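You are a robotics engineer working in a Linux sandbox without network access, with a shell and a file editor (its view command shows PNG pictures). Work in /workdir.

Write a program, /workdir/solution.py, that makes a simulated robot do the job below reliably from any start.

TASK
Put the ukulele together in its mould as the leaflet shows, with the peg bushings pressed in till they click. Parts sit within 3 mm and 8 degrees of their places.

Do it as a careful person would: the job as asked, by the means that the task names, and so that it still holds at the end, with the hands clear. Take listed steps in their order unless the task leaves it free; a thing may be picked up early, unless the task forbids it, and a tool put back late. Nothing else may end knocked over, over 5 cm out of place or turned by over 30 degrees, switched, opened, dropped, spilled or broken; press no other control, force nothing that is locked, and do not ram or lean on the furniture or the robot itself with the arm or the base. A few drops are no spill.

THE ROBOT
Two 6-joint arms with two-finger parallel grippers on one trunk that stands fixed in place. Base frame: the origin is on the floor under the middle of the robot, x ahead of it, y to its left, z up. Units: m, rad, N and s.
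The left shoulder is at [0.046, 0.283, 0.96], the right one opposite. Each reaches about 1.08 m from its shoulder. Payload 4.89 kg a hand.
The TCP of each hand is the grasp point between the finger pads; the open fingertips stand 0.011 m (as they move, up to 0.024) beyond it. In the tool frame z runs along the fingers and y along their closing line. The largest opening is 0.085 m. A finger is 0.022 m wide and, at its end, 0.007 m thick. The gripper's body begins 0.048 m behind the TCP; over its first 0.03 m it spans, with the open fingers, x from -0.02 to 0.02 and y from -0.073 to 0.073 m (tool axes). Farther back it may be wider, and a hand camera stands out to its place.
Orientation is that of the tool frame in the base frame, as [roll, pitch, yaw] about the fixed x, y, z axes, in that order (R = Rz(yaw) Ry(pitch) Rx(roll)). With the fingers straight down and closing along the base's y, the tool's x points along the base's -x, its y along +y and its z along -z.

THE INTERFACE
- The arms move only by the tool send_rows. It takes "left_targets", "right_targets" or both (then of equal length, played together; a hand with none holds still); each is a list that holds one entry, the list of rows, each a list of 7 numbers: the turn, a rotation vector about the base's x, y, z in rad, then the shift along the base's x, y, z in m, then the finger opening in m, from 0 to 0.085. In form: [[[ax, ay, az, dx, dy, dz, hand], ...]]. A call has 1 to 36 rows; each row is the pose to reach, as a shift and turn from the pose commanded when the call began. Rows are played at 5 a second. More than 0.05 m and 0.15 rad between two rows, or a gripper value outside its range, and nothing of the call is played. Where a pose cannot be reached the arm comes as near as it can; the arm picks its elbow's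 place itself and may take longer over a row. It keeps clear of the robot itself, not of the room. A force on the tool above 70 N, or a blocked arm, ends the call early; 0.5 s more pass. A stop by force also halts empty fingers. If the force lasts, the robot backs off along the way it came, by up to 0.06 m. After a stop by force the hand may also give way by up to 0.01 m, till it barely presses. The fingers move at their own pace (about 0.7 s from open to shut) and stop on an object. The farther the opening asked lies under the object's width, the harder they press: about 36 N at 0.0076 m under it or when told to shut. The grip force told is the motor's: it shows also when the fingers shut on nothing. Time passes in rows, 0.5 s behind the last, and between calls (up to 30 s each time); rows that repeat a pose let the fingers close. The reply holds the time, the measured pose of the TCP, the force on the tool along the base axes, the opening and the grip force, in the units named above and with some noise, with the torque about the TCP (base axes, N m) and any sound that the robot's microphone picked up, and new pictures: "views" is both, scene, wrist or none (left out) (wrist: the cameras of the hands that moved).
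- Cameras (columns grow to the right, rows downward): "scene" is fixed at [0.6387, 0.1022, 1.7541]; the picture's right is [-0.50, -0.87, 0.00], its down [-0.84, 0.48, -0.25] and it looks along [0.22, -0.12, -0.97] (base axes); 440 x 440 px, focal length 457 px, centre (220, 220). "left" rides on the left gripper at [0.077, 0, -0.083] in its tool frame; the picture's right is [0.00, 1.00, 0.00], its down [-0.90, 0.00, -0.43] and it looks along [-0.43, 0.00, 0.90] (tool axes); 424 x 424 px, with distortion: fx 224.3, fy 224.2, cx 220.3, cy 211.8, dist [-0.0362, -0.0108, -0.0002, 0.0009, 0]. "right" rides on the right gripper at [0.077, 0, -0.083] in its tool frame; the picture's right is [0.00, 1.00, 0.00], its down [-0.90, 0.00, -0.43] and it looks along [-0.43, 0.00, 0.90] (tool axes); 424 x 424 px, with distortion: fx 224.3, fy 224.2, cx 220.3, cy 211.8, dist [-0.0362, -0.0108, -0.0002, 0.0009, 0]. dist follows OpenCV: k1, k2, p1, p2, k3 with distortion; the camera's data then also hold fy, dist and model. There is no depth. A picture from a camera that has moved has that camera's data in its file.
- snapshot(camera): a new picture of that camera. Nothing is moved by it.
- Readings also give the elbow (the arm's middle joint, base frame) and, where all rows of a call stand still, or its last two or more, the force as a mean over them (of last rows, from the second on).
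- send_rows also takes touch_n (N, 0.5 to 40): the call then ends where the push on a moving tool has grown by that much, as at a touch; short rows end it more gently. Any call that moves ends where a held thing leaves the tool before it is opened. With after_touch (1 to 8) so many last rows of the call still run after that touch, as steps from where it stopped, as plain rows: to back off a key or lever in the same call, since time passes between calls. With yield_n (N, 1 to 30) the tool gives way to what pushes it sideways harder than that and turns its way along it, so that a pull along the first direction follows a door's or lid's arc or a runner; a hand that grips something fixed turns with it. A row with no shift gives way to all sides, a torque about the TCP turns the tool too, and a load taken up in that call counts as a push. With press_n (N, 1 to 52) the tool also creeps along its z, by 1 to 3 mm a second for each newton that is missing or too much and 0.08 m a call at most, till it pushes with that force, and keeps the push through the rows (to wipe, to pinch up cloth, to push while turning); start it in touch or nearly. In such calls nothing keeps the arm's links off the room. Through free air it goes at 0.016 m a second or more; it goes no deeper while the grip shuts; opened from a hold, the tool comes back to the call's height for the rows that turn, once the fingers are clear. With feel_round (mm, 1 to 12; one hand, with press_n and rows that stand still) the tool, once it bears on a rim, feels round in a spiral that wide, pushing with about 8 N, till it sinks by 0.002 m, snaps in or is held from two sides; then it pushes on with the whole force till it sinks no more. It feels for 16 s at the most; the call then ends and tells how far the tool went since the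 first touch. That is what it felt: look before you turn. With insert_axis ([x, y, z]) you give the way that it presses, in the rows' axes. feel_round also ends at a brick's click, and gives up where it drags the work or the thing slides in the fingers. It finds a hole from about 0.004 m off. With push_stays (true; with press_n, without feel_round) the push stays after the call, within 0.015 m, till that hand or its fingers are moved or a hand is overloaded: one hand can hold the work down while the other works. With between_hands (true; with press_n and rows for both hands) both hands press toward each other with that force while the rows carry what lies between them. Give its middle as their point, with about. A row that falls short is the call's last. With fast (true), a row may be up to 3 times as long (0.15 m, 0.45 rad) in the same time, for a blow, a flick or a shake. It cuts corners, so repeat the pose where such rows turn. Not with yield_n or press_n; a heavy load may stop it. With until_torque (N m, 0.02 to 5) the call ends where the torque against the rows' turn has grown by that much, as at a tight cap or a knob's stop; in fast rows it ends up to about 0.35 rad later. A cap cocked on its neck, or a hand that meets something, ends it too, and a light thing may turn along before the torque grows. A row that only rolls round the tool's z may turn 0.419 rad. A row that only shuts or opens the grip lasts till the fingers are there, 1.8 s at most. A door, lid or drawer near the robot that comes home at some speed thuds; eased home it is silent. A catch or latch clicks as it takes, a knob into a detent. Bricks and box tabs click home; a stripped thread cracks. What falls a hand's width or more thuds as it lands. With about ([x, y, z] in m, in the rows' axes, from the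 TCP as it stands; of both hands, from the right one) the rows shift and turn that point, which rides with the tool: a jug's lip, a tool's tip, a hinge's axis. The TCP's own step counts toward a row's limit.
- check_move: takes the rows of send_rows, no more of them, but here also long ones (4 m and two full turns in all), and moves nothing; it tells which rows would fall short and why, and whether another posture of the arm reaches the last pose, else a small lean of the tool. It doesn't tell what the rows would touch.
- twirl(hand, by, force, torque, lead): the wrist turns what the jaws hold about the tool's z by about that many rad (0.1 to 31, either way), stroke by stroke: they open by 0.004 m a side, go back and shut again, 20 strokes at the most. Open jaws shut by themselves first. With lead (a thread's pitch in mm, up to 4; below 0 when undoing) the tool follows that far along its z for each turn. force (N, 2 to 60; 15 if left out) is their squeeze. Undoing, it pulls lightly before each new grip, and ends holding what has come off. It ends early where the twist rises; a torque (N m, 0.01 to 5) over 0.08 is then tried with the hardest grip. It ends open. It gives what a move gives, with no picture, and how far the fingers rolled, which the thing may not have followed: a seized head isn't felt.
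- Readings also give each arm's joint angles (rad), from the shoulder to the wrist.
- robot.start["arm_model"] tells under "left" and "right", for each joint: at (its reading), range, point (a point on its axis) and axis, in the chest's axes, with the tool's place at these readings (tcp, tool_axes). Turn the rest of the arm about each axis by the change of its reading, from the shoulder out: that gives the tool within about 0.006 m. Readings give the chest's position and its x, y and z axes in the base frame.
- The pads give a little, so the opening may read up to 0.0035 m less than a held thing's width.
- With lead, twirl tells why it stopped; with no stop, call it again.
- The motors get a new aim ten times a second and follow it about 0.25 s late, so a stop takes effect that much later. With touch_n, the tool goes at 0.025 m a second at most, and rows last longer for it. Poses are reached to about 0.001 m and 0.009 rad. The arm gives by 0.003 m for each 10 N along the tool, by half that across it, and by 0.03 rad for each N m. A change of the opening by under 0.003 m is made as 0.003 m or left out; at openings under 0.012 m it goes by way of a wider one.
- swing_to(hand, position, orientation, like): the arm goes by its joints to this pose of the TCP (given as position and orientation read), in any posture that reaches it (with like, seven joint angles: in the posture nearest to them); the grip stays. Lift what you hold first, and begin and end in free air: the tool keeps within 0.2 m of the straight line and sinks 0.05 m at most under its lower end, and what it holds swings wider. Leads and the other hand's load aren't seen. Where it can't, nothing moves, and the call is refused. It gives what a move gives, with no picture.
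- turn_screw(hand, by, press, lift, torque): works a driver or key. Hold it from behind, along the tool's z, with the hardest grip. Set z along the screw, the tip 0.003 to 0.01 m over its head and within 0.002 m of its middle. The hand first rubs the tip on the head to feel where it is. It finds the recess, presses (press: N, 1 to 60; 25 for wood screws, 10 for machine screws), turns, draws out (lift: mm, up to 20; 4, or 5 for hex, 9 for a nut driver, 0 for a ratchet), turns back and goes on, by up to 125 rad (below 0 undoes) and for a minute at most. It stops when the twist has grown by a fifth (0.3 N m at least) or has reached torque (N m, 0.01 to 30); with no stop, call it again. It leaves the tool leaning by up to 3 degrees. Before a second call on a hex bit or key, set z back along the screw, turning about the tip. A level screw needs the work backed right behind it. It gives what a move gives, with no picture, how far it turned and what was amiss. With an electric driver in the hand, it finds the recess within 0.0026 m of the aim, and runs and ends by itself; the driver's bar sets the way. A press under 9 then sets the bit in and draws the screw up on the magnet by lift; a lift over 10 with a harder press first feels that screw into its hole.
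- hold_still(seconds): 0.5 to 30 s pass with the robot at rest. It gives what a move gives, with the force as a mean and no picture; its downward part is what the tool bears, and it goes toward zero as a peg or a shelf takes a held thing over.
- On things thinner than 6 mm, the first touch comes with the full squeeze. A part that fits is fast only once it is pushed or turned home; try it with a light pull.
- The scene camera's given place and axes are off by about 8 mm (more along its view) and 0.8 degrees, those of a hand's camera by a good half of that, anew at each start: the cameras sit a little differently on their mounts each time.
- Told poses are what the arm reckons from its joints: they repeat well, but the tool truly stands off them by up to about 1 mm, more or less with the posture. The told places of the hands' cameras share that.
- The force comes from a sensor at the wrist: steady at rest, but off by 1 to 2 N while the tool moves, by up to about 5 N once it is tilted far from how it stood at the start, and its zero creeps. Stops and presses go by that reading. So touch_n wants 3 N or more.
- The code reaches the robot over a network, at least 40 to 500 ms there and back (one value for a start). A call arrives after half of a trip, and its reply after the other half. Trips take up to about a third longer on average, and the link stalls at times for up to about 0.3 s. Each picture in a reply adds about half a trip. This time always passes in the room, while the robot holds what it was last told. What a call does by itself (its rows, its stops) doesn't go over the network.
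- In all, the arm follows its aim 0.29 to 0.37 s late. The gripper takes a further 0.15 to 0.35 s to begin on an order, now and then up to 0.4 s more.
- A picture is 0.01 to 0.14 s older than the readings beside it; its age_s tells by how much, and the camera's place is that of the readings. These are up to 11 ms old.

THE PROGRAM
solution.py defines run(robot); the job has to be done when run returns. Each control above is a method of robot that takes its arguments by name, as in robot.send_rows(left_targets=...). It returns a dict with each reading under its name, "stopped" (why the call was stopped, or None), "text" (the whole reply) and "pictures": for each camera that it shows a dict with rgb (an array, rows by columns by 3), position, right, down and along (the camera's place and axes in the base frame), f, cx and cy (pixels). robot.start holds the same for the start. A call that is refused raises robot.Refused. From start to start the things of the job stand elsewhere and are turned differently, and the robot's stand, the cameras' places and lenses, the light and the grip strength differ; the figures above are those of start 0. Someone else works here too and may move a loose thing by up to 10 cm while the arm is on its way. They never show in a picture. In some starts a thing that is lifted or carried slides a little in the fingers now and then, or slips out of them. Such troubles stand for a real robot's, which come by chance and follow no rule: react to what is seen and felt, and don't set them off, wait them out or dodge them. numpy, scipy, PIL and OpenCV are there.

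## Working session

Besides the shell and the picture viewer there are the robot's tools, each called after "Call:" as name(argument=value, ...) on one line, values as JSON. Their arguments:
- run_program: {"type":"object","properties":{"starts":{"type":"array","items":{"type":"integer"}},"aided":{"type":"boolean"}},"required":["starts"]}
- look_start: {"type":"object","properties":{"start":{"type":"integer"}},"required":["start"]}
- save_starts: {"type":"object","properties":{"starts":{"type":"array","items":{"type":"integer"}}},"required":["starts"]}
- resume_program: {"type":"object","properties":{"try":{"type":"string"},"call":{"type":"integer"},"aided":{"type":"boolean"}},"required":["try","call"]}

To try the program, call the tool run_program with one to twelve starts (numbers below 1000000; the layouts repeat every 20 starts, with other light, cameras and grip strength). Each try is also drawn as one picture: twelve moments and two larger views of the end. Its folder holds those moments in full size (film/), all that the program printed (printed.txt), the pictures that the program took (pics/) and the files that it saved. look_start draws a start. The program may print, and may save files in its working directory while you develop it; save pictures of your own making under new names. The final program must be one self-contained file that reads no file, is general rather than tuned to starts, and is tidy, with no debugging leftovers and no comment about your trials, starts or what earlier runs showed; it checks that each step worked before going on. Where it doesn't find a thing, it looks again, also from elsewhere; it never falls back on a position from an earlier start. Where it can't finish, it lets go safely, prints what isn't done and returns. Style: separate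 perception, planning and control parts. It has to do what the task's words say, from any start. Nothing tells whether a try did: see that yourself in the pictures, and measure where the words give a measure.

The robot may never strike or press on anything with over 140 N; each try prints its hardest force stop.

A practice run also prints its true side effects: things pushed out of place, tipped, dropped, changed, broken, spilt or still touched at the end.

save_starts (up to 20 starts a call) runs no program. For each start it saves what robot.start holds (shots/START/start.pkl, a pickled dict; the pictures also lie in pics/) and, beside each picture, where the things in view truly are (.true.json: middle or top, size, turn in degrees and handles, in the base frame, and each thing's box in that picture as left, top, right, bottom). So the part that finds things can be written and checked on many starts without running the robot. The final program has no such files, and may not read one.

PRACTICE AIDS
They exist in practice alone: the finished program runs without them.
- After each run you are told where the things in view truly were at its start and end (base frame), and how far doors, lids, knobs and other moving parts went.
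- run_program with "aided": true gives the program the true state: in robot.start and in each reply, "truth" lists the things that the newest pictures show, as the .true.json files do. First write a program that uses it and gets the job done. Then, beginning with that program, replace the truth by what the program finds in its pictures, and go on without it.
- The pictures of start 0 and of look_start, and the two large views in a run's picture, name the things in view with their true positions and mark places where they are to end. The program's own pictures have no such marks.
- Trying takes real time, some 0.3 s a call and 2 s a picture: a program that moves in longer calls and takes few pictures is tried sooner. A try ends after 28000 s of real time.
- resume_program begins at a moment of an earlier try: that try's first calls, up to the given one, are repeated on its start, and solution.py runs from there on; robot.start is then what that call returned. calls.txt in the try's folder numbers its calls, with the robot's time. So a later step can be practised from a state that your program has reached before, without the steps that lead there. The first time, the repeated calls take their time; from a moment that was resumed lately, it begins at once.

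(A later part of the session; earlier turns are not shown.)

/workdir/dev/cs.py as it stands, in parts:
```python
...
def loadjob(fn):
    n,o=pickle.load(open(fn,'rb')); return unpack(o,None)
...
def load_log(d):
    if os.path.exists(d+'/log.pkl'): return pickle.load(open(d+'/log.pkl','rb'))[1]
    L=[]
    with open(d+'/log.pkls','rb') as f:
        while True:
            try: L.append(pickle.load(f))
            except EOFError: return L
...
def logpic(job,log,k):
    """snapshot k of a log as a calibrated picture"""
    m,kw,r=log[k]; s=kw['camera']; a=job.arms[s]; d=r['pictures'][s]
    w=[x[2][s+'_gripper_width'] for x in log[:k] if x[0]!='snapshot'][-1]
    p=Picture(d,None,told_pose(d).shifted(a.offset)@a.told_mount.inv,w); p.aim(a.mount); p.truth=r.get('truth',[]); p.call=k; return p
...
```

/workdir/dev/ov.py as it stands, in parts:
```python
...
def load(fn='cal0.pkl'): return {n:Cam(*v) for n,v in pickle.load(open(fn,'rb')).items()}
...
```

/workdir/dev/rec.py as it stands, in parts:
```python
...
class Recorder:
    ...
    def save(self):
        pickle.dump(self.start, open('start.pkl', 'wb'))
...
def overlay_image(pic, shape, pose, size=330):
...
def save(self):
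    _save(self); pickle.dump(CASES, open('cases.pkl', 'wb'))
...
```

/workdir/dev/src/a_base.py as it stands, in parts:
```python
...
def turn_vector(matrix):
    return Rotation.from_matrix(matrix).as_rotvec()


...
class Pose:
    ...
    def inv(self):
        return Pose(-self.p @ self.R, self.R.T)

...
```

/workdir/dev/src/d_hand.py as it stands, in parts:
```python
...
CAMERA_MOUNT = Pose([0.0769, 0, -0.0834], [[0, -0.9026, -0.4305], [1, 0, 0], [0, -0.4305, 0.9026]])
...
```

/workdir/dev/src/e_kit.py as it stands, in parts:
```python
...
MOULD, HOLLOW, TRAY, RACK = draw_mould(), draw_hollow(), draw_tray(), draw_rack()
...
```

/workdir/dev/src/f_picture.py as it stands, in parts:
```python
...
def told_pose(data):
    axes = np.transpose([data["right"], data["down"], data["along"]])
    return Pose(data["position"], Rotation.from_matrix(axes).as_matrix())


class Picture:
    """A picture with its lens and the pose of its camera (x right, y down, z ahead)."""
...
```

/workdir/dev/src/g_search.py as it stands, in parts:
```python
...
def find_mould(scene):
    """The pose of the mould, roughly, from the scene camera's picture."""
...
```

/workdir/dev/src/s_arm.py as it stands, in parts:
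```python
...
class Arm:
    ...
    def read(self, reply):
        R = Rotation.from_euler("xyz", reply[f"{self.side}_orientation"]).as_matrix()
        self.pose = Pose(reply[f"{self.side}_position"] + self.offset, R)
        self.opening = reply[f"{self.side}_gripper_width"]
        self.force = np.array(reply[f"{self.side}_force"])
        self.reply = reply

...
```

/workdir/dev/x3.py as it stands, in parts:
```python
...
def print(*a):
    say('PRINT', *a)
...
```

Call:
run_program(starts=[187,191,194,180,182,185], aided=true)

```text
start 187: the program ran to its end; ended at 476 s after 224 calls; force stops 0; side effects: none; picture: runs/043_start187/film.png
truly, at the start (base frame, m): short brace middle [1.011, 0.162, 0.746], turned 5.0 degrees; long brace middle [1.074, 0.122, 0.751], turned -9.0 degrees; soundboard middle [0.752, 0.241, 0.756], turned -92.0 degrees; ukulele neck middle [0.885, 0.194, 0.768], turned -90.0 degrees; fretboard middle [0.701, -0.131, 0.754], turned -90.0 degrees; bridge middle [0.685, 0.051, 0.744], turned 0.0 degrees; tuning peg middle [0.813, 0.055, 0.769], turned -90.0 degrees; tuning peg middle [0.813, 0.013, 0.769], turned -90.0 degrees; tuning peg middle [0.813, -0.029, 0.769], turned -90.0 degrees; tuning peg middle [0.813, -0.071, 0.769], turned -90.0 degrees; string nut middle [0.777, -0.115, 0.756], turned 0.0 degrees; saddle middle [0.777, -0.2, 0.756], turned 0.0 degrees; peg bushing middle [0.813, -0.231, 0.759], turned -90.0 degrees; green plug middle [0.715, -0.352, 0.746], turned 90.0 degrees; green plug middle [0.715, -0.308, 0.746], turned 90.0 degrees; orange plug middle [0.715, -0.398, 0.746], turned 90.0 degrees
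truly, at the end (base frame, m): short brace middle [1.011, 0.162, 0.746], turned 5.0 degrees; long brace middle [1.074, 0.122, 0.751], turned -9.0 degrees; soundboard middle [0.748, 0.243, 0.756], turned -94.0 degrees; ukulele neck middle [0.885, 0.194, 0.768], turned -90.0 degrees; fretboard middle [0.701, -0.131, 0.754], turned -90.0 degrees; bridge middle [0.685, 0.051, 0.744], turned 0.0 degrees; tuning peg middle [0.813, 0.055, 0.769], turned -90.0 degrees; bridge pin middle [0.777, 0.06, 0.759], turned -90.0 degrees; tuning peg middle [0.813, 0.013, 0.769], turned -90.0 degrees; bridge pin middle [0.777, 0.026, 0.759], turned -90.0 degrees; tuning peg middle [0.813, -0.029, 0.769], turned -90.0 degrees; tuning peg middle [0.813, -0.071, 0.769], turned -90.0 degrees; string nut middle [0.777, -0.115, 0.756], turned 0.0 degrees; saddle middle [0.777, -0.2, 0.756], turned 0.0 degrees; peg bushing middle [0.818, -0.165, 0.759], turned -88.0 degrees; peg bushing middle [0.822, -0.202, 0.759], turned -89.0 degrees
failed [0, 1, 2]

start 191: the program ran to its end; ended at 1278 s after 498 calls; force stops 0; side effects: none; picture: runs/043_start191/film.png
truly, at the start (base frame, m): short brace middle [1.023, 0.144, 0.753], turned -6.0 degrees; long brace middle [1.08, 0.134, 0.746], turned -1.0 degrees; soundboard middle [0.757, 0.241, 0.756], turned -90.0 degrees; ukulele neck middle [0.885, 0.194, 0.768], turned -90.0 degrees; fretboard middle [0.701, -0.131, 0.754], turned -90.0 degrees; bridge middle [0.679, 0.044, 0.744], turned 21.0 degrees; tuning peg middle [0.813, 0.055, 0.769], turned -90.0 degrees; tuning peg middle [0.813, -0.071, 0.769], turned -90.0 degrees; string nut middle [0.777, -0.115, 0.756], turned 0.0 degrees; saddle middle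 [0.777, -0.2, 0.756], turned 0.0 degrees; green plug middle [0.715, -0.308, 0.746], turned 90.0 degrees; green plug middle [0.715, -0.352, 0.746], turned 90.0 degrees; orange plug middle [0.715, -0.398, 0.746], turned 90.0 degrees; dome knob middle [0.697, 0.414, 0.749], turned -90.0 degrees
truly, at the end (base frame, m): long brace middle [1.022, -0.143, 0.817], turned 4.0 degrees; soundboard middle [0.959, -0.124, 0.808], turned -91.0 degrees; ukulele neck middle [0.96, 0.134, 0.783], turned -90.0 degrees; fretboard middle [0.959, 0.072, 0.809], turned -90.0 degrees; bridge middle [0.959, -0.162, 0.811], turned -91.0 degrees; tuning peg middle [0.945, 0.257, 0.791], turned -90.0 degrees; tuning peg middle [0.975, 0.257, 0.791], turned -90.0 degrees; tuning peg middle [0.975, 0.22, 0.791], turned -90.0 degrees; tuning peg middle [0.945, 0.22, 0.791], turned -90.0 degrees; string nut middle [0.959, 0.189, 0.811], turned 90.0 degrees; saddle middle [0.958, -0.155, 0.816], turned 89.0 degrees; peg bushing middle [0.975, 0.257, 0.802], turned -78.0 degrees; peg bushing middle [0.945, 0.257, 0.802], turned -33.0 degrees; peg bushing middle [0.975, 0.22, 0.802], turned -69.0 degrees; peg bushing middle [0.945, 0.22, 0.802], turned -70.0 degrees; dome knob middle [0.697, 0.414, 0.749], turned -90.0 degrees
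failed [1]

start 194: the program ran to its end; ended at 1304 s after 562 calls; force stops 0; side effects: none; picture: runs/043_start194/film.png
truly, at the start (base frame, m): short brace middle [1.009, 0.115, 0.743], turned 2.0 degrees; long brace middle [1.072, 0.14, 0.754], turned -4.0 degrees; soundboard middle [0.757, 0.241, 0.756], turned -90.0 degrees; ukulele neck middle [0.885, 0.194, 0.768], turned -90.0 degrees; fretboard middle [0.701, -0.131, 0.754], turned -90.0 degrees; bridge middle [0.683, 0.065, 0.744], turned 27.0 degrees; tuning peg middle [0.813, 0.055, 0.769], turned -90.0 degrees; bridge pin middle [0.777, 0.06, 0.759], turned -90.0 degrees; tuning peg middle [0.813, 0.013, 0.769], turned -90.0 degrees; bridge pin middle [0.777, 0.026, 0.759], turned -90.0 degrees; tuning peg middle [0.813, -0.029, 0.769], turned -90.0 degrees; bridge pin middle [0.777, -0.008, 0.759], turned -90.0 degrees; tuning peg middle [0.813, -0.071, 0.769], turned -90.0 degrees; string nut middle [0.777, -0.115, 0.756], turned 0.0 degrees; saddle middle [0.777, -0.2, 0.756], turned 0.0 degrees; peg bushing middle [0.808, -0.118, 0.759], turned -101.0 degrees
truly, at the end (base frame, m): soundboard middle [0.96, -0.126, 0.808], turned -90.0 degrees; ukulele neck middle [0.96, 0.133, 0.783], turned -90.0 degrees; fretboard middle [0.96, 0.071, 0.809], turned -90.0 degrees; bridge middle [0.96, -0.165, 0.811], turned -90.0 degrees; tuning peg middle [0.975, 0.257, 0.791], turned -90.0 degrees; bridge pin middle [0.981, -0.17, 0.808], turned -102.0 degrees; tuning peg middle [0.945, 0.22, 0.791], turned -90.0 degrees; bridge pin middle [0.939, -0.17, 0.808], turned -101.0 degrees; tuning peg middle [0.975, 0.219, 0.791], turned -90.0 degrees; bridge pin middle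 [0.953, -0.17, 0.808], turned -99.0 degrees; tuning peg middle [0.945, 0.257, 0.791], turned -90.0 degrees; string nut middle [0.961, 0.188, 0.811], turned 90.0 degrees; saddle middle [0.96, -0.159, 0.816], turned 90.0 degrees; peg bushing middle [0.945, 0.256, 0.802], turned -51.0 degrees; peg bushing middle [0.975, 0.256, 0.802], turned -140.0 degrees; peg bushing middle [0.975, 0.219, 0.802], turned -48.0 degrees
failed []

start 180: the program ran to its end; ended at 1008 s after 446 calls; force stops 0; side effects: none; picture: runs/043_start180/film.png
truly, at the start (base frame, m): short brace middle [1.025, 0.117, 0.754], turned 1.0 degrees; long brace middle [1.074, 0.113, 0.754], turned 5.0 degrees; soundboard middle [0.757, 0.241, 0.756], turned -90.0 degrees; ukulele neck middle [0.885, 0.194, 0.768], turned -90.0 degrees; fretboard middle [0.701, -0.131, 0.754], turned -90.0 degrees; bridge middle [0.699, 0.05, 0.744], turned 20.0 degrees; tuning peg middle [0.813, 0.055, 0.769], turned -90.0 degrees; tuning peg middle [0.813, 0.013, 0.769], turned -90.0 degrees; tuning peg middle [0.813, -0.029, 0.769], turned -90.0 degrees; bridge pin middle [0.777, -0.008, 0.759], turned -90.0 degrees; tuning peg middle [0.813, -0.071, 0.769], turned -90.0 degrees; bridge pin middle [0.777, -0.042, 0.759], turned -90.0 degrees; string nut middle [0.777, -0.115, 0.756], turned 0.0 degrees; saddle middle [0.777, -0.2, 0.756], turned 0.0 degrees; peg bushing middle [0.816, -0.13, 0.759], turned -97.0 degrees; peg bushing middle [0.813, -0.159, 0.759], turned -90.0 degrees
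truly, at the end (base frame, m): soundboard middle [0.959, -0.125, 0.808], turned -91.0 degrees; ukulele neck middle [0.961, 0.133, 0.783], turned -90.0 degrees; fretboard middle [0.961, 0.07, 0.809], turned -90.0 degrees; bridge middle [0.958, -0.163, 0.811], turned -91.0 degrees; tuning peg middle [0.946, 0.22, 0.791], turned -90.0 degrees; tuning peg middle [0.975, 0.219, 0.791], turned -90.0 degrees; tuning peg middle [0.946, 0.256, 0.791], turned -90.0 degrees; tuning peg middle [0.976, 0.256, 0.791], turned -90.0 degrees; string nut middle [0.961, 0.188, 0.811], turned 90.0 degrees; saddle middle [0.959, -0.157, 0.816], turned 90.0 degrees; peg bushing middle [0.976, 0.256, 0.802], turned -65.0 degrees; peg bushing middle [0.946, 0.256, 0.802], turned -68.0 degrees; peg bushing middle [0.976, 0.219, 0.802], turned -65.0 degrees; peg bushing middle [0.946, 0.219, 0.802], turned -69.0 degrees; dome knob middle [0.697, 0.414, 0.749], turned -90.0 degrees; orange plug middle [0.715, -0.398, 0.746], turned 90.0 degrees
failed []

start 182: the program ran to its end; ended at 1250 s after 573 calls; force stops 0; side effects: none; picture: runs/043_start182/film.png
truly, at the start (base frame, m): short brace middle [1.008, 0.144, 0.746], turned -3.0 degrees; long brace middle [1.072, 0.089, 0.754], turned 8.0 degrees; soundboard middle [0.752, 0.24, 0.756], turned -94.0 degrees; ukulele neck middle [0.885, 0.194, 0.768], turned -90.0 degrees; fretboard middle [0.703, -0.127, 0.754], turned -87.0 degrees; bridge middle [0.702, 0.051, 0.744], turned -17.0 degrees; tuning peg middle [0.813, 0.055, 0.769], turned -90.0 degrees; tuning peg middle [0.813, 0.013, 0.769], turned -90.0 degrees; tuning peg middle [0.813, -0.029, 0.769], turned -90.0 degrees; tuning peg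 middle [0.813, -0.071, 0.769], turned -90.0 degrees; string nut middle [0.777, -0.115, 0.756], turned 0.0 degrees; saddle middle [0.777, -0.2, 0.756], turned 0.0 degrees; peg bushing middle [0.806, -0.157, 0.759], turned -111.0 degrees; peg bushing middle [0.804, -0.231, 0.759], turned -97.0 degrees; green plug middle [0.716, -0.308, 0.746], turned 90.0 degrees; dome knob middle [0.697, 0.414, 0.749], turned -90.0 degrees
truly, at the end (base frame, m): soundboard middle [0.961, -0.123, 0.808], turned -89.0 degrees; ukulele neck middle [0.96, 0.134, 0.783], turned -90.0 degrees; fretboard middle [0.96, 0.072, 0.809], turned -90.0 degrees; bridge middle [0.961, -0.161, 0.811], turned -89.0 degrees; bridge pin middle [0.982, -0.167, 0.808], turned 62.0 degrees; bridge pin middle [0.954, -0.167, 0.808], turned -118.0 degrees; bridge pin middle [0.94, -0.167, 0.808], turned -108.0 degrees; bridge pin middle [0.968, -0.167, 0.808], turned -74.0 degrees; string nut middle [0.961, 0.19, 0.811], turned 90.0 degrees; saddle middle [0.961, -0.155, 0.816], turned 91.0 degrees; dome knob middle [0.697, 0.414, 0.749], turned -90.0 degrees; knurled nut middle [0.691, 0.522, 0.755], turned -90.0 degrees; orange plug middle [0.716, -0.398, 0.746], turned 90.0 degrees; green plug middle [0.716, -0.352, 0.746], turned 90.0 degrees; orange plug middle [0.716, -0.442, 0.746], turned 90.0 degrees; green plug middle [0.716, -0.308, 0.746], turned 90.0 degrees
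failed []

start 185: the program ran to its end; ended at 1191 s after 522 calls; force stops 0; side effects: none; picture: runs/043_start185/film.png
truly, at the start (base frame, m): short brace middle [1.012, 0.125, 0.746], turned -3.0 degrees; long brace middle [1.062, 0.136, 0.754], turned -1.0 degrees; soundboard middle [0.757, 0.241, 0.756], turned -90.0 degrees; ukulele neck middle [0.885, 0.194, 0.768], turned -90.0 degrees; fretboard middle [0.701, -0.131, 0.754], turned -90.0 degrees; bridge middle [0.733, 0.066, 0.744], turned -20.0 degrees; tuning peg middle [0.813, 0.055, 0.769], turned -90.0 degrees; tuning peg middle [0.813, 0.013, 0.769], turned -90.0 degrees; tuning peg middle [0.813, -0.029, 0.769], turned -90.0 degrees; tuning peg middle [0.813, -0.071, 0.769], turned -90.0 degrees; string nut middle [0.777, -0.115, 0.756], turned 0.0 degrees; saddle middle [0.777, -0.2, 0.756], turned 0.0 degrees; peg bushing middle [0.813, -0.113, 0.759], turned -83.0 degrees; peg bushing middle [0.802, -0.166, 0.759], turned -93.0 degrees; peg bushing middle [0.823, -0.202, 0.759], turned -92.0 degrees; peg bushing middle [0.813, -0.231, 0.759], turned -90.0 degrees
truly, at the end (base frame, m): soundboard middle [0.959, -0.124, 0.808], turned -90.0 degrees; ukulele neck middle [0.96, 0.134, 0.783], turned -90.0 degrees; fretboard middle [0.96, 0.071, 0.809], turned -90.0 degrees; bridge middle [0.959, -0.162, 0.811], turned -90.0 degrees; tuning peg middle [0.976, 0.256, 0.791], turned -90.0 degrees; tuning peg middle [0.975, 0.219, 0.791], turned -90.0 degrees; tuning peg middle [0.946, 0.22, 0.791], turned -90.0 degrees; tuning peg middle [0.946, 0.256, 0.791], turned -90.0 degrees; string nut middle [0.96, 0.189, 0.811], turned 90.0 degrees; saddle middle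 [0.959, -0.156, 0.816], turned 90.0 degrees; peg bushing middle [0.976, 0.257, 0.802], turned -58.0 degrees; peg bushing middle [0.946, 0.257, 0.802], turned -36.0 degrees; peg bushing middle [0.976, 0.22, 0.802], turned -59.0 degrees; peg bushing middle [0.946, 0.22, 0.802], turned -64.0 degrees; dome knob middle [0.697, 0.414, 0.749], turned -90.0 degrees; knurled nut middle [0.691, 0.522, 0.755], turned -90.0 degrees
failed []
```

```bash
cd /workdir/runs; for s in 187 191; do echo == $s; grep -vE "^   (measure|relocate|settle|fingers|push|feel)" 043_start$s/trace.txt | awk '/STEP 3/{exit} 1' | cut -c1-230; done; for s in 194 180 182 185; do echo == $s; grep -E "PRINT|SLIP|CRASH|round|False \[|STEP 19" 043_start$s/trace.txt | grep -v feel | cut -c1-200; done
```

```text
== 187
missing ['soundboard', 'neck', 'tray', 'fretboard', 'rack', 'long brace', 'short brace', 'bridge', 'saddle', 'peg bushing', 'tuning peg', 'bridge pin']
STEP 0 short brace call 42 t 89.2 cpu 60 MB 285
PRINT TROUBLE 0 no short brace is to be found
STEP 1 long brace call 63 t 142.9 cpu 72 MB 285
   found 0.39 long brace [878.6 113.  706.5] yaw56.9 up[ 0.05 -0.08  1.  ] True TRUTH [([1011.0, 162.0, 746.0], 5.0, 0)] around [890.31 133.43 724.1 ] cpu 4 call 91
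   found 0.31 long brace [937.3  74.1 697.3] yaw-4.7 up[-1. -0. -0.] True TRUTH [([1011.0, 162.0, 746.0], 5.0, 0)] around [890.31 133.43 724.1 ] cpu 6 call 91
PRINT TROUBLE 1 no long brace is to be found
STEP 2 soundboard call 91 t 207.4 cpu 98 MB 285
   found 1.00 soundboard [752.5 243.  751.9] yaw-92.1 up[-0. -0.  1.] True TRUTH [([752.0, 241.0, 756.0], -92.0, 0)] around [752.31 242.43 755.35] cpu 4 call 119
  plan left soundboard [752.5 243.  751.9] yaw-92.1 up[-0. -0.  1.] | A [32. 19.] w65 lean26 az-23 | A [32. 19.] w65 lean26 az-25 call 119
   sight moved [ 0.25 -0.52 -1.95] [ 0.56  0.05 -0.02] ('truth', [0.9, -0.7, 2.8], 1, 0)
   lower True [-0.04  0.11 -1.54]
PRINT soundboard: the soundboard does not show in its place
   found 1.00 soundboard [748.3 245.8 751.9] yaw-94.5 up[-0.01 -0.    1.  ] True TRUTH [([748.0, 244.0, 756.0], -94.0, 0)] around [747.98 243.47 759.35] cpu 6 call 144
  plan left soundboard [748.3 245.8 751.9] yaw-94.5 up[-0.01 -0.    1.  ] | A [32. 19.] w65 lean26 az-25 | A [32. 19.] w65 lean26 az-25 call 144
   sight moved [ 0.62 -1.33 -2.22] [ 0.79  0.05 -0.2 ] ('truth', [0.8, 0.3, 2.7], 1, 1)
   lower True [ 0.13 -0.12 -1.33]
PRINT soundboard: the soundboard does not show in its place
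   found 1.00 soundboard [748.  245.9 751.9] yaw-94.6 up[-0. -0.  1.] True TRUTH [([748.0, 244.0, 756.0], -94.0, 0)] around [747.98 243.47 759.35] cpu 6 call 171
  plan left soundboard [748.  245.9 751.9] yaw-94.6 up[-0. -0.  1.] | A [32. 19.] w65 lean26 az-25 | A [32. 19.] w65 lean26 az-25 call 171
   sight moved [ 2.9  -1.43  0.52] [-0.34  0.04  3.12] ('truth', [0.8, -0.7, 3.4], 0, 0)
   lower True [-0.05  0.21 -1.15]
PRINT soundboard: the soundboard does not show in its place
   found 1.00 soundboard [748.1 245.8 751.9] yaw-94.3 up[-0. -0.  1.] True TRUTH [([748.0, 244.0, 756.0], -94.0, 0)] around [747.98 243.47 759.35] cpu 7 call 197
  plan left soundboard [748.1 245.8 751.9] yaw-94.3 up[-0. -0.  1.] | A [32. 19.] w65 lean26 az-25 | A [32. 19.] w65 lean26 az-25 call 197
   sight moved [ 0.57 -1.09 -1.81] [ 0.68  0.16 -0.01] ('truth', [1.4, 0.0, 2.4], 1, 1)
   lower True [ 0.42 -0.06 -1.37]
PRINT soundboard: the soundboard does not show in its place
   found 0.95 soundboard [748.3 245.3 752. ] yaw-94.5 up[-0. -0.  1.] True TRUTH [([748.0, 243.0, 756.0], -94.0, 0)] around [747.98 243.47 759.35] cpu 6 call 223
PRINT TROUBLE 2 the soundboard could not be put in
== 191
missing []
STEP 0 short brace call 21 t 40.4 cpu 32 MB 231
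  ferry short brace [1022.4  143.9  752.7] yaw-186.0 up[-0.   -0.12  0.99] lean19 az-36 roll17 call 26
   found 1.05 short brace [989.3 326.7 745.5] yaw23.8 up[0. 0. 1.] False TRUTH [([989.0, 328.0, 746.0], 24.0, 0)] around [989.3  327.41 746.76] cpu 9 call 40
  plan left short brace [989.3 326.7 745.5] yaw23.8 up[0. 0. 1.] | A [0 0] w7 lean30 az-66 | A [0 0] w7 lean30 az-0 call 40
   sight moved [-0.29 -0.44 -0.26] [ 0.09  0.13 -0.15] ('truth', [-0.1, 0.4, 1.0], 0, 0)
   rock True [ 0.07  0.27 -1.05]
STEP 1 long brace call 62 t 183.1 cpu 43 MB 231
  shove long brace [1080.6  132.7  745.4] yaw-0.8 up[-0.  0.  1.] lean47 az8 [-16.05   0.61   1.18] call 67
   found 1.06 long brace [1086.1  135.2  745.3] yaw18.1 up[ 0. -0.  1.] False TRUTH [([1086.0, 136.0, 746.0], 18.0, 0)] around [1064.48  133.56  745.36] cpu 10 call 78
  ferry long brace [1086.2  135.4  745. ] yaw18.0 up[ 0. -0.  1.] lean42 az-56 roll14 call 82
   found 1.03 long brace [997.9 310.9 745.5] yaw24.4 up[ 0. -0.  1.] False TRUTH [([998.0, 312.0, 746.0], 24.0, 0)] around [997.17 310.76 744.22] cpu 7 call 96
  plan right long brace [997.9 310.9 745.5] yaw24.4 up[ 0. -0.  1.] | A [ 0 60] w7 lean46 az-66 | A [  0 -10] w7 lean34 az-0 call 96
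   ! stopped in row 32 (left hand): the held thing left the tool; the commanded pose is now the measured one
PRINT long brace: the part slipped out of the fingers
  SLIP long brace after 7.4 s [-178.7 -108.    21.2] call 104
   found 0.93 long brace [819.  221.4 760.1] yaw5.2 up[ 0. -0.  1.] False TRUTH [([820.0, 222.0, 760.0], 5.0, 0)] around [794.68 196.66 766.62] cpu 11 call 112
  plan right long brace [819.  221.4 760.1] yaw5.2 up[ 0. -0.  1.] | A [  0 -10] w7 lean34 az95 | A [  0 -10] w7 lean34 az-0 call 112
PRINT long brace: the long brace has moved
   found 0.88 long brace [819.  221.4 760.1] yaw5.2 up[ 0. -0.  1.] False TRUTH [([820.0, 222.0, 760.0], 5.0, 0)] around [819.03 221.36 760.11] cpu 9 call 127
  plan right long brace [819.  221.4 760.1] yaw5.2 up[ 0. -0.  1.] | A [  0 -20] w7 lean30 az95 | A [  0 -20] w7 lean30 az-0 call 127
PRINT long brace: the long brace has moved
   found 0.95 long brace [819.2 221.5 760.2] yaw5.3 up[ 0.01 -0.    1.  ] False TRUTH [([820.0, 222.0, 760.0], 5.0, 0)] around [819.05 221.4  760.08] cpu 10 call 142
  plan right long brace [819.2 221.5 760.2] yaw5.3 up[ 0.01 -0.    1.  ] | A [  0 -20] w7 lean30 az95 | A [  0 -20] w7 lean30 az-0 call 142
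PRINT long brace: the long brace has moved
   found 0.90 long brace [819.2 221.3 760. ] yaw5.2 up[ 0.01 -0.    1.  ] False TRUTH [([820.0, 222.0, 760.0], 5.0, 0)] around [819.19 221.47 760.18] cpu 11 call 157
PRINT TROUBLE 1 the long brace could not be put in
STEP 2 soundboard call 157 t 459.4 cpu 111 MB 262
  plan left soundboard [756.8 240.  753.1] yaw-90.1 up[ 0. -0.  1.] | A [34. 24.] w67 lean38 az-26 | A [34. 24.] w67 lean38 az-26 call 157
   sight moved [-0.3  -0.63  0.18] [-0.09  0.09 -0.15] ('truth', [0.4, 1.0, 2.3], 0, 0)
   lower True [-0.92  0.66 -0.73]
== 194
   found 1.00 short brace [1010.9  193.1  742.9] yaw-179.2 up[-1.  0.  0.] False TRUTH [([1011.0, 193.0, 743.0], -179.0, 90)] around [1009.3   208.48  743.33] cpu 10 call 39
   found 1.03 short brace [1010.5  209.4  743. ] yaw-178.9 up[-1.  0.  0.] False TRUTH [([1010.0, 209.0, 743.0], -179.0, 90)] around [1010.14  213.18  743.51] cpu 9 call 55
   found 1.03 short brace [1011.7  248.1  743.2] yaw-179.3 up[-1.  0.  0.] False TRUTH [([1012.0, 248.0, 743.0], -179.0, 90)] around [1010.39  273.18  743.17] cpu 10 call 69
   found 1.03 short brace [1011.3  268.4  743.2] yaw-178.6 up[-1. -0.  0.] False TRUTH [([1011.0, 268.0, 743.0], -179.0, 90)] around [1011.87  270.33  743.05] cpu 9 call 85
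   found 1.03 short brace [990.  328.8 743.3] yaw23.1 up[-1.  0. -0.] False TRUTH [([990.0, 328.0, 743.0], -157.0, 90)] around [989.7  328.83 743.5 ] cpu 9 call 103
   found 1.04 long brace [998.1 311.9 745.7] yaw24.0 up[ 0. -0.  1.] False TRUTH [([998.0, 311.0, 746.0], 24.0, 0)] around [996.88 312.06 743.64] cpu 9 call 155
   round (1,) went [-0.7  0.2 -4.5] F [-4.7 -2.5  7.1] dt 16.9
PRINT nut: the nut does not show in its place
   round (1,) went [ 0.1  0.  -5.1] F [-2.3  3.6  6.8] dt 17.0
STEP 19 bridge pin call 548 t 1271.8 cpu 127 MB 371
== 180
   found 1.01 short brace [1023.4  142.   752.2] yaw1.4 up[0.   0.12 0.99] False TRUTH [([1023.0, 142.0, 753.0], 1.0, 7)] around [1027.76  235.49  753.54] cpu 8 call 38
   found 1.07 short brace [990.2 327.7 745.3] yaw23.6 up[ 0. -0.  1.] False TRUTH [([990.0, 328.0, 746.0], 24.0, 0)] around [990.47 327.24 747.8 ] cpu 9 call 56
   found 1.05 long brace [997.7 310.5 745.1] yaw23.7 up[ 0. -0.  1.] False TRUTH [([997.0, 311.0, 746.0], 24.0, 0)] around [997.99 311.07 746.37] cpu 10 call 96
STEP 19 bridge pin call 432 t 977.1 cpu 93 MB 363
== 182
   found 1.03 short brace [1014.1  257.4  746.1] yaw-182.6 up[-0. -0.  1.] False TRUTH [([1014.0, 258.0, 746.0], -3.0, 0)] around [1017.4  262.4  746.6] cpu 8 call 36
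   found 1.04 short brace [990.  328.2 745.9] yaw24.0 up[ 0. -0.  1.] False TRUTH [([990.0, 329.0, 746.0], 24.0, 0)] around [989.51 328.47 744.39] cpu 8 call 54
   found 1.05 long brace [996.9 311.3 746. ] yaw23.7 up[ 0. -0.  1.] False TRUTH [([997.0, 312.0, 746.0], 24.0, 0)] around [996.9  311.27 744.84] cpu 8 call 96
PRINT soundboard: the part slipped out of the fingers
  SLIP soundboard after 2.7 s [ 30.9 -60.2  49.1] call 138
   found 1.08 soundboard [768.3 204.9 753.6] yaw-94.1 up[ 0. -0.  1.] False TRUTH [([768.0, 206.0, 756.0], -94.0, 0)] around [783.89 179.07 802.92] cpu 7 call 146
PRINT soundboard: the part slipped out of the fingers
  SLIP soundboard after 2.3 s [ 11.1 -22.4  47.5] call 154
   found 1.08 soundboard [765.1 207.5 753.6] yaw-95.1 up[0. 0. 1.] False TRUTH [([765.0, 208.0, 756.0], -95.0, 0)] around [779.78 182.73 800.97] cpu 7 call 162
PRINT peg bushing: the part slipped out of the fingers
  SLIP peg bushing after 3.3 s [  5.3 104.5   5. ] call 265
   found 0.96 peg bushing [812.8 -30.1 757. ] yaw-90.4 up[0.  0.6 0.8] True TRUTH [] around [811.5   -6.01 764.62] cpu 6 call 273
   found 1.08 peg bushing [704.6 264.9 745.5] yaw0.5 up[0. 0. 1.] False TRUTH [([704.0, 265.0, 745.0], -121.0, 0)] around [705.19 265.7  744.97] cpu 4 call 292
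PRINT peg bushing: the part slipped out of the fingers
  SLIP peg bushing after 11.6 s [ 18.8 449.3  22.7] call 363
   found 1.07 peg bushing [823.2 196.8 745.3] yaw0.5 up[-0. -0.  1.] False TRUTH [([823.0, 197.0, 745.0], -52.0, 0)] around [823.31 218.44 782.2 ] cpu 4 call 371
PRINT nut: the part slipped out of the fingers
  SLIP nut after 2.4 s [27.2 53.1  9.5] call 446
   found 0.92 nut [787.3 -96.  759.1] yaw4.7 up[-0.  0.  1.] True TRUTH [([787.0, -95.0, 758.0], 5.0, 0)] around [804.18 -62.74 765.39] cpu 6 call 454
PRINT bridge pin: the part slipped out of the fingers
  SLIP bridge pin after 4.1 s [  30.4 -123.4   15.6] call 493
   found 0.96 bridge pin [807.9 -33.7 757.5] yaw1.2 up[0.   1.   0.07] True TRUTH [([808.0, -33.0, 757.0], -161.0, 85)] around [807.48 -63.23 775.48] cpu 7 call 502
STEP 19 bridge pin call 551 t 1211.2 cpu 137 MB 392
== 185
   found 1.03 short brace [1014.4  202.4  745. ] yaw-182.9 up[-0.  0.  1.] False TRUTH [([1015.0, 203.0, 746.0], -3.0, 0)] around [1017.25  212.57  745.31] cpu 9 call 38
   found 1.04 short brace [1018.6  268.8  745.3] yaw-183.5 up[-0.  0.  1.] False TRUTH [([1019.0, 270.0, 746.0], -3.0, 0)] around [1018.59  272.22  743.44] cpu 8 call 53
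   found 1.07 short brace [988.7 326.5 744.6] yaw23.7 up[ 0. -0.  1.] False TRUTH [([989.0, 327.0, 746.0], 24.0, 0)] around [988.79 327.03 744.6 ] cpu 10 call 71
   found 1.05 long brace [995.7 309.8 745.1] yaw24.0 up[ 0. -0.  1.] False TRUTH [([996.0, 311.0, 746.0], 24.0, 0)] around [996.7  310.84 744.43] cpu 11 call 110
PRINT soundboard: the part slipped out of the fingers
  SLIP soundboard after 2.5 s [ 17.9 -35.4  44.6] call 151
   found 1.08 soundboard [763.1 226.6 752.5] yaw-90.7 up[ 0. -0.  1.] False TRUTH [([764.0, 228.0, 756.0], -91.0, 0)] around [775.1  205.18 797.62] cpu 6 call 159
PRINT soundboard: the part slipped out of the fingers
  SLIP soundboard after 24.2 s [ 198.3 -348.5   64.8] call 178
   found 0.92 soundboard [ 954.3 -120.5  811.3] yaw-99.9 up[-0.04 -0.04  1.  ] True TRUTH [([956.0, -120.0, 815.0], -100.0, 4)] around [ 962.16 -122.09  815.59] cpu 10 call 187
PRINT peg bushing: the part slipped out of the fingers
  SLIP peg bushing after 11.8 s [ 71.5 376.4  22.7] call 294
   found 1.05 peg bushing [865.4 262.5 744.1] yaw0.0 up[ 0. -0.  1.] False TRUTH [([866.0, 263.0, 745.0], -75.0, 0)] around [884.88 263.93 781.15] cpu 6 call 302
STEP 19 bridge pin call 507 t 1158.8 cpu 132 MB 372
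```

```bash
cd /workdir/dev/src; cat p_braces.py
```

```text
# The braces lie too far off for a square grip, so they are first brought to the free bench beyond
# the mould's head. This is the place there for a brace's near end, in the mould's frame.
LANDING = Pose.level(np.array([-388, 5, 0]) * MM, np.pi / 2 + 24 * DEG)
SHOVE_GOAL = -330 * MM


def lies_far(bench, thing):
    """Whether it is a brace that lies behind the mould's neck or beyond its head."""
    u, v, _ = bench.mould.inv(thing.middle) / MM
    return thing.kind in BRACES and (u < 0 and v > 30 or u < -295 and v > -20)


@dataclass
class Ferry:
    """A slanted grip on a brace: where the tool takes it and where it sets it down."""
    tool: Pose
    opening: float
    landing: Pose


def plan_ferry(bench, model, brace):
    """The least slanted grip that has a good bite on the brace, or None."""
    relief = bench.relief(without=brace)
    frame, half = lying_frame(brace.kind, brace.pose)
    landed = bench.mould @ LANDING @ Pose(half * (0, -1, 1))
    best, lowest = None, np.inf
    for along, lean in product(np.arange(half[1] - 0.009, 0, -0.008), np.arange(0, 41, 8) * DEG):
        for roll in np.arange(0, 36) * DEG:
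            local, opening, bite = slanted(half, along, lean, roll, -3 * MM)
            if model.reaches(tool := frame @ local, tool.shifted(way_out(tool) * 0.02)):
                break
        else:
            continue
        rise = max(0.0, 1.0 * MM - relief.clearance(tool(hand_cloud(round(opening / MM))[0]), 1))
        local, opening, bite = slanted(half, along, lean, roll, rise - 3 * MM)
        spare = bite / MM - 2 - roll / (8 * DEG)
        cost = roll / (10 * DEG) - min(spare, 3)
        tool, landing = frame @ local, landed @ Pose(R=turn(Y * roll)) @ local
        landing = clear_of(relief, landing, hand_cloud(round(opening / MM))[0], 0.5 * MM)
        if (spare > 0 and cost < lowest and model.reaches(tool, landing.shifted(Z * 0.02))
                and all(overlap(pose, (opening,), relief) <= 0 for pose in (tool, landing))):
            best, lowest = Ferry(tool, opening, landing), cost
    return best


def slanted(half, along, lean, roll, rise):
    """A rolled tool in a brace's lying frame, its opening, and how far the upper pad overlaps the brace.

    The lower pad's tip stands by 'rise' above the brace's underside.
    """
    gap, rolled = 1.8 * MM, turn(-Y * roll)
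    R = rolled @ leaning(-np.pi / 2, lean)
    corner = np.array([-half[0] - gap - min(rise, 0) * np.tan(roll), along, rise - half[2]])
    across, _, bite = (half - corner) @ rolled
    opening = max(across + gap, 0.0125)
    return Pose(corner - R @ [-FINGER_WIDTH / 2, -np.sign(R[0, 1]) * opening / 2, fingertip(opening)], R), opening, bite


@dataclass
class Stroke:
    """A fingertip's way from one of some starts, at one of some depths. It may have to be 'square' to its way."""
    starts: list
    way: np.ndarray
    length: float
    depths: tuple
    square: bool = False

    def worth(self, poses):
        """How far it can be relied on to move the brace, in poses."""
        skew = wrap(bearing(poses[0].R[:, 1]) - bearing(self.way), np.pi) / DEG if self.square and poses else 0
        return len(poses) * (1 if -7 < skew < 3 else 0.6 if skew < 0 else 0.15)


def strokes(bench, brace):
    """Ways to move a brace with a fingertip, best first.

    A brace beyond the rack's middle, or past the mould's head, is pulled round by its end. Any other is
    pushed lengthwise from behind or, where there is no room for that, dragged by its top. One that points
    toward the robot is swung round by its near end. On the bare bench a rail may lever it, so pulls are short there.
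    """
    frame, half = lying_frame(brace.kind, brace.pose)
    across, along = unit(frame.R.T[:2] * (1, 1, 0))
    tail = frame(half * (0, -1, 1))
    to_go = bench.mould.inv(tail)[0] - 2 * half[1] - SHOVE_GOAL
    length = np.clip(to_go + 0.01, 0.03, 0.12)
    tops = tail + np.outer(np.arange(0.008, 2 * half[1], 0.012), frame.R[:, 1])
    head = frame(half - Y * 0.008)
    pull = Stroke([head], -across, 0.032 if head[2] > bench.floor + 2 * half[2] + 4 * MM else 0.018, (4, 2.5))
    push = Stroke([tail], along, length, (6.5, 4, 2.5), square=True)
    drag = Stroke(tops, along, length, (1.5,))
    near = tops if along[0] > 0 else tops[::-1]
    swing = Stroke(near[:4], unit(((bench.mould @ LANDING).p - near[0]) * (1, 1, 0)), 0.03, (1.5,))
    if abs(along[0]) > 0.8:
        return [swing, drag]
    return ([pull, push] if to_go < 0.005 else [pull, drag] if bench.mould.inv(frame.p)[1] > 0.09 else [push, drag]) + [swing]


def plan_shove(bench, model, brace):
    """The poses of the longest stroke by which the shut fingers move a brace nearer, or None."""
    relief, own = bench.relief(without=brace), Relief(bench.floor, brace.pieces)
    for stroke in strokes(bench, brace):
        best, square = [], (bearing(stroke.way) - np.pi / 2) * stroke.square
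        for start, depth, spin, azimuth in product(stroke.starts, stroke.depths, (0, -20, -40), (8, -1, -20, -38, -50)):
            points = start + np.outer(np.arange(0, stroke.length, 0.004), stroke.way)
            poses = list(takewhile(lambda pose: overlap(pose, (0,), relief, room=2) <= 0,
                                   shoving(model, points, square + azimuth * DEG, spin * DEG, depth * MM)))
            if len(poses) > 4 and stroke.worth(poses) > 1.15 * stroke.worth(best):
                backs = [poses[0].shifted(-stroke.way * back) for back in np.arange(0, 12, 0.5) * MM]
                behind = [pose for pose in backs
                          if len(stroke.starts) > 1 or own.clearance(pose(hand_cloud(0)[0]), 2) > 0]
                if behind and overlap(behind[0], (0,), relief, room=2) <= 0:
                    best = behind[:1] + poses[1:]
        if best:
            return best
    return None


def shoving(model, points, azimuth, spin, depth):
    """Tool poses, as steep as the reach allows, whose foremost corner hangs a depth under each point."""
    corners = np.array([(-FINGER_WIDTH / 2, y, fingertip(0)) for y in (-0.007, 0.007)])
    leans = np.arange(10, 50) * DEG
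    for point in points:
        for lean in leans:
            R = leaning(azimuth, lean) @ turn(Z * spin)
            pose = Pose(point - R @ corners[np.argmax(corners @ R[1])] - R[:, 2] * depth / R[2, 2], R)
            if model.reaches(pose, pose.shifted(X * 5 * MM)):
                break
        else:
            return
        leans = lean + np.arange(-2, 3) * DEG
        yield pose


def rocking(kind, far, side, roll, short):
    """The way of a brace into its notches, which leave it almost no play, in the frame of its seat.

    It enters rolled, 'short' of its place and with the far end lower, so that one corner finds its notch with
    room to spare. From the notch's back, the other end comes down, and the brace is laid against
    one cheek and set upright. 'far' and 'side' are the signs of that corner's y and x.
    """
    half = kind.corners.max(0) * (side, far, 0)

    def stance(roll, lift, inset, short, depth):
        R = turn(-X * far * lift * MM / abs(2 * half[1])) @ turn(Y * side * roll)
        return Pose(half + np.array([-side * inset, -far * short, BRACE_SECTION[1] - depth]) * MM - R @ half, R)

    deep = 4.4
    entry = [stance(roll, 13, 1.6, short, depth) for depth in (-3, deep)]
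    way = [stance(roll, lift, 1.6, 0, deep) for lift in (13, 2)]
    way += [stance(angle, 2 * angle / roll, deep * np.tan(angle) - 1.5, 0, deep) for angle in np.linspace(roll, 0, 8)]
    return entry, way + [stance(0, 0, -0.2, 0.4, deep)]


def plan_rocking(model, kind, seat, grip, short=2.0):
    """The tool poses by which a brace enters and is rocked in, and the way to its far end; None if out of reach."""
    far = np.sign(ahead(seat @ grip.tool) @ seat.R[:, 1])
    for roll, side in product(np.array([20, 14, 8]) * DEG, (1, -1)):
        entry, way = ([seat @ pose @ grip.tool for pose in poses] for poses in rocking(kind, far, side, roll, short))
        if model.reaches(*entry, *way, reserve=0.1):
            return entry, way, seat.R[:, 1] * far
    return None
```

```bash
cd /workdir/dev; sed -n 17,140p src/g_search.py; cat sv.py; ls ../runs/043_start187 ../runs/043_start187/pics | head -40
```

```text
class Chart:
    """The edges of some pictures, laid onto level planes over a rectangle of the bench."""

    def __init__(self, pictures, low, high, grain):
        self.pictures, self.grain = pictures, grain
        xs, ys = (np.arange(a, b, grain) for a, b in zip(low[:2], high[:2]))
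        self.cells = np.stack(np.meshgrid(xs, ys), -1)

    def plane(self, level):
        """Each picture's log colours on this plane, with how well it sees each cell."""
        coarse = np.dstack([self.cells[::4, ::4], np.full(self.cells[::4, ::4].shape[:2], level)])
        for picture in self.pictures:
            sight = picture.camera.p - coarse
            maps = np.dstack([picture.project(coarse), unit(sight)[..., 2] ** 4]).astype(np.float32)
            maps = cv2.warpAffine(maps, np.array([[4.0, 0, 0], [0, 4, 0]]), self.cells.shape[1::-1],
                                  borderMode=cv2.BORDER_REPLICATE)
            weight = picture.shows(maps[..., :2]) * maps[..., 2]
            if weight.any():
                blur = 0.4 * self.grain * picture.focal[0] / max(sight[0, 0, 2], 0.03)
                yield picture.sample(cv2.GaussianBlur(picture.log, (0, 0), blur), maps[..., :2]), weight

    def slope(self, level, tint):
        """The direction in which the tint falls off on this plane, of length near 1 at an edge.

        Without a tint either side of an edge may be the lighter, so the direction's angle is doubled.
        """
        total, weights = np.zeros((2, *self.cells.shape[:2]), np.float32), 0.02
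        for colours, weight in self.plane(level):
            x, y = (cv2.Sobel(colours, cv2.CV_32F, *way, scale=-1 / 8) for way in ((1, 0), (0, 1)))
            if any(tint):
                fall, faint = np.array([x, y]) @ np.float32(tint), 0.025
            else:
                fall, faint = np.array([x * x - y * y, 2 * x * y]) @ np.ones(3, np.float32), 0.004
            total += fall * (weight / (np.hypot(*fall) + faint))
            weights = weights + weight
        return total / weights


def balanced(edges):
    """A choice of the edges, with shares such that a part's ends count as much as its sides."""
    main = np.linalg.eigh(edges.outward.T @ edges.outward)[1][:, 2]
    is_side = np.abs(edges.outward @ main) > 0.7
    groups = [np.flatnonzero(member) for member in (is_side, ~is_side)]
    groups = [group[::len(group) // 40 + 1] for group in groups]
    shares = [np.full(len(group), 0.5 / max(len(group), 1)) for group in groups]
    return edges.only(np.concatenate(groups)), np.concatenate(shares)


class Search:
    """Looks for a part whose middle lies between two corners. Edges of 'earlier' pictures don't count."""

    def __init__(self, pictures, kind, low, high, earlier=()):
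        self.kind, self.grain = kind, kind.grain * MM
        self.pad = int(kind.radius / self.grain) + 2
        corners = np.subtract(low, self.pad * self.grain), np.add(high, self.pad * self.grain)
        self.now, self.before = (Chart(group, *corners, self.grain) for group in (pictures, earlier))
        self.slopes = {}

    def slope(self, z, tint):
        key = round(z / 0.003) * 0.003, tuple(tint)
        if key not in self.slopes:
            self.slopes[key] = self.now.slope(*key) - self.before.slope(*key)
        return self.slopes[key]

    def best(self, stances, count=1, yaws=None, anyhow=False):
        """The likeliest poses, with their scores.

        A stance is a pose of the part with its middle over the origin; it is tried at the given
        yaws, else at all. With 'anyhow' the part may lie on any ground.
        """
        kind, pad = self.kind, self.pad
        rows, columns = np.array(self.now.cells.shape[:2]) - 2 * pad
        best, choice, tried = np.full((rows, columns), -1, np.float32), np.zeros((rows, columns), int), []
        for stance in stances:
            edges = (kind.look(stance) if anyhow else kind.shape)(stance.inv(stance.p * Z + Z))
            edges, shares = balanced(edges.only(edges.tint.any(1) | anyhow))
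            points, angles = stance(edges.point), np.arctan2(*(edges.outward @ stance.R.T).T[1::-1])
            slopes = [self.slope(z, tint) for z, tint in zip(points[:, 2], edges.tint)]
            arm = np.hypot(*points[:, :2].T).max()
            span = 2 * np.pi / (kind.turns or 1) if stance.tilt < 0.1 else 2 * np.pi
            is_round = arm < 0.008 and abs(stance.R[2, 2]) > 0.9
            for yaw in np.arange(0, span, span if is_round else 1.4 * self.grain / arm) if yaws is None else yaws:
                spin, normals = Pose.level((0, 0, 0), yaw), shares * np.exp(1j * (angles + yaw) * (1 + anyhow))
                score = np.zeros((rows, columns), np.float32)
                for (i, j, _), normal, slope in zip(np.rint(spin(points) / self.grain).astype(int) + pad, normals, slopes):
                    cv2.scaleAdd(slope[0, j:j + rows, i:i + columns], normal.real, score, score)
                    cv2.scaleAdd(slope[1, j:j + rows, i:i + columns], normal.imag, score, score)
                choice[score > best] = len(tried)
                np.maximum(best, score, out=best)
                tried.append(spin @ stance)
        found = []
        for _ in range(count):
            row, column = np.unravel_index(best.argmax(), best.shape)
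            place = self.now.cells[row + pad, column + pad]
            found.append((float(best[row, column]), tried[choice[row, column]].shifted(np.r_[place, 0])))
            cv2.circle(best, (int(column), int(row)), int(min(kind.radius, 0.009) / self.grain) + 1, -1, -1)
        return found


def standing(kind, height, R=np.eye(3)):
    """The stance of a part that is turned by R and rests at this height."""
    return Pose(np.r_[-(R @ kind.middle)[:2], height - (kind.corners @ R[2]).min()], R)


def pivot_of(kind, pose):
    """Level axes at the part's middle."""
    return Pose.level(pose(kind.middle), bearing(pose.R[:, 1]) - np.pi / 2)


def find_mould(scene):
    """The pose of the mould, roughly, from the scene camera's picture."""
    eye, along = scene.camera.p, scene.camera.R[:, 2]
    found = []
    for height in np.arange(0.55, 0.96, 0.05):
        middle = eye + along * (height - eye[2]) / along[2]
        found += Search([scene], HOLLOW, middle - 0.4, middle + 0.4).best([standing(HOLLOW, height)])
    pose = max(found, key=lambda entry: entry[0])[1]
    ray = unit(pose(HOLLOW.middle) - eye)
    tries = [pose.shifted(ray * step) for step in np.arange(-0.06, 0.061, 0.02)]
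    fits = [refit(MOULD.shape, start, pivot_of(HOLLOW, start), [scene], sureness(15, 20, 0, 3), (3, 2, 1.5, 1))
            for start in tries]
    return max(fits, key=lambda entry: entry[1].match)
# replay of logged surveys
exec(open('/workdir/dev/cs.py').read())
import time
NAMES={'bridge pin':PIN,'ukulele neck':NECK,'string nut':NUT}
def kind_of(t):
    return NAMES.get(t['name']) or next((k for k in KINDS.values() if k.name in t['name'] and k.pinches),None)
class Replay:
    Refused=KeyError
    def __init__(s,start,log): s.start,s.log,s.k=start,log,0
    def nxt(s):
        return next(k for k in range(s.k,len(s.log)) if s.log[k][0]=='snapshot')
    def snapshot(s,camera):
        k=s.nxt(); s.k=k+1; return s.log[k][2]
    def send_rows(s,**kw):
        k=s.nxt(); return dict([e for e in s.log[:k] if e[0]!='snapshot'][-1][2],stopped=None)
for d in sorted(sum((glob.glob('/workdir/runs/'+p) for p in sys.argv[1:]),[])):
    start,log=pickle.load(open(d+'/log.pkl','rb')); t0=time.time()
    job=Job(Replay(start,log)); sc=start['pictures']['scene']; m=find_mould(Picture(sc,told_pose(sc)))[1].match
    try: job.survey()
    except Exception as e: print(d,'EXC',repr(e))
    T={}
    for e in [e for e in log if e[0]=='snapshot'][:10]:
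        for t in e[2].get('truth',[]):
            if kind_of(t): T[(t['name'],tuple(np.round(t['centre'],3)))]=t
    bad=[]
    for th in job.bench.things:
        if th.kind.pinches:
            c=[np.linalg.norm((th.middle-t['centre'])[:2]) for t in T.values() if kind_of(t) is th.kind]
            if not c or min(c)>.0022: bad.append((th.kind.name,round(min(c+[1])*1e3,1)))
    print(d.split('/')[-1],'match %.2f'%m,'missing',[k.name for k in Bench.SEARCH_ORDER if job.bench.missing(k)],'bad',bad,'%.0fs'%(time.time()-t0),flush=True)
../runs/043_start187:
calls.txt
cases.pkl
film
film.png
fit01.png
fit02.png
log.pkls
pics
printed.txt
solution.py
start.pkl
state00.pkl
state01.pkl
state02.pkl
trace.txt

../runs/043_start187/pics:
000_left.json
000_left.png
000_right.json
000_right.png
000_scene.json
000_scene.png
003_left.json
003_left.png
005_left.json
005_left.png
007_left.json
007_left.png
010_left.json
010_left.png
012_left.json
012_left.png
014_left.json
014_left.png
019_right.json
019_right.png
021_right.json
021_right.png
```

```bash
cd /workdir/dev; sed -i "s|start,log=pickle.load(open(d+'/log.pkl','rb')); t0|start,log=(pickle.load(open(d+'/log.pkl','rb')) if os.path.exists(d+'/log.pkl') else (pickle.load(open(d+'/start.pkl','rb')),load_log(d))); t0|" sv.py; cat > e4.py <<'EOF'
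exec(open('/workdir/dev/cs.py').read())
d='/workdir/runs/043_start187'
start=pickle.load(open(d+'/start.pkl','rb')); sc=start['pictures']['scene']; P=Picture(sc,told_pose(sc))
m,fit=find_mould(P); print(m.p,np.degrees(m.yaw),fit.match)
job=loadjob(d+'/state00.pkl'); print(job.bench.mould.p,np.degrees(job.bench.mould.yaw))
for s,a in job.arms.items(): print(s,a.offset,(CAMERA_MOUNT.inv@a.mount).p*1e3,turn_vector((CAMERA_MOUNT.inv@a.mount).R)*1e3)
log=load_log(d); ks=[i for i,e in enumerate(log) if e[0]=='snapshot'][:10]
ims=[overlay_image(P,MOULD.shape,m,400)]+[overlay_image(logpic(job,log,k),MOULD.shape,job.bench.mould,400) for k in ks[:7]]
M=Image.new('RGB',(1600,800))
for i,im in enumerate(ims): M.paste(im,(400*(i%4),400*(i//4)))
M.save('/workdir/v/a.png')
EOF
python e4.py
```

```text
[0.75 0.39 0.7 ] -92.00821417165129 0.4978723404255319
[0.76 0.36 0.69] -93.97830782953966
left [0. 0. 0.] [2.51 0.64 2.64] [-2.67 -5.86 -1.54]
right [ 0.  0. -0.] [-4.16  2.55 -3.4 ] [-8.11  0.62  7.27]
```

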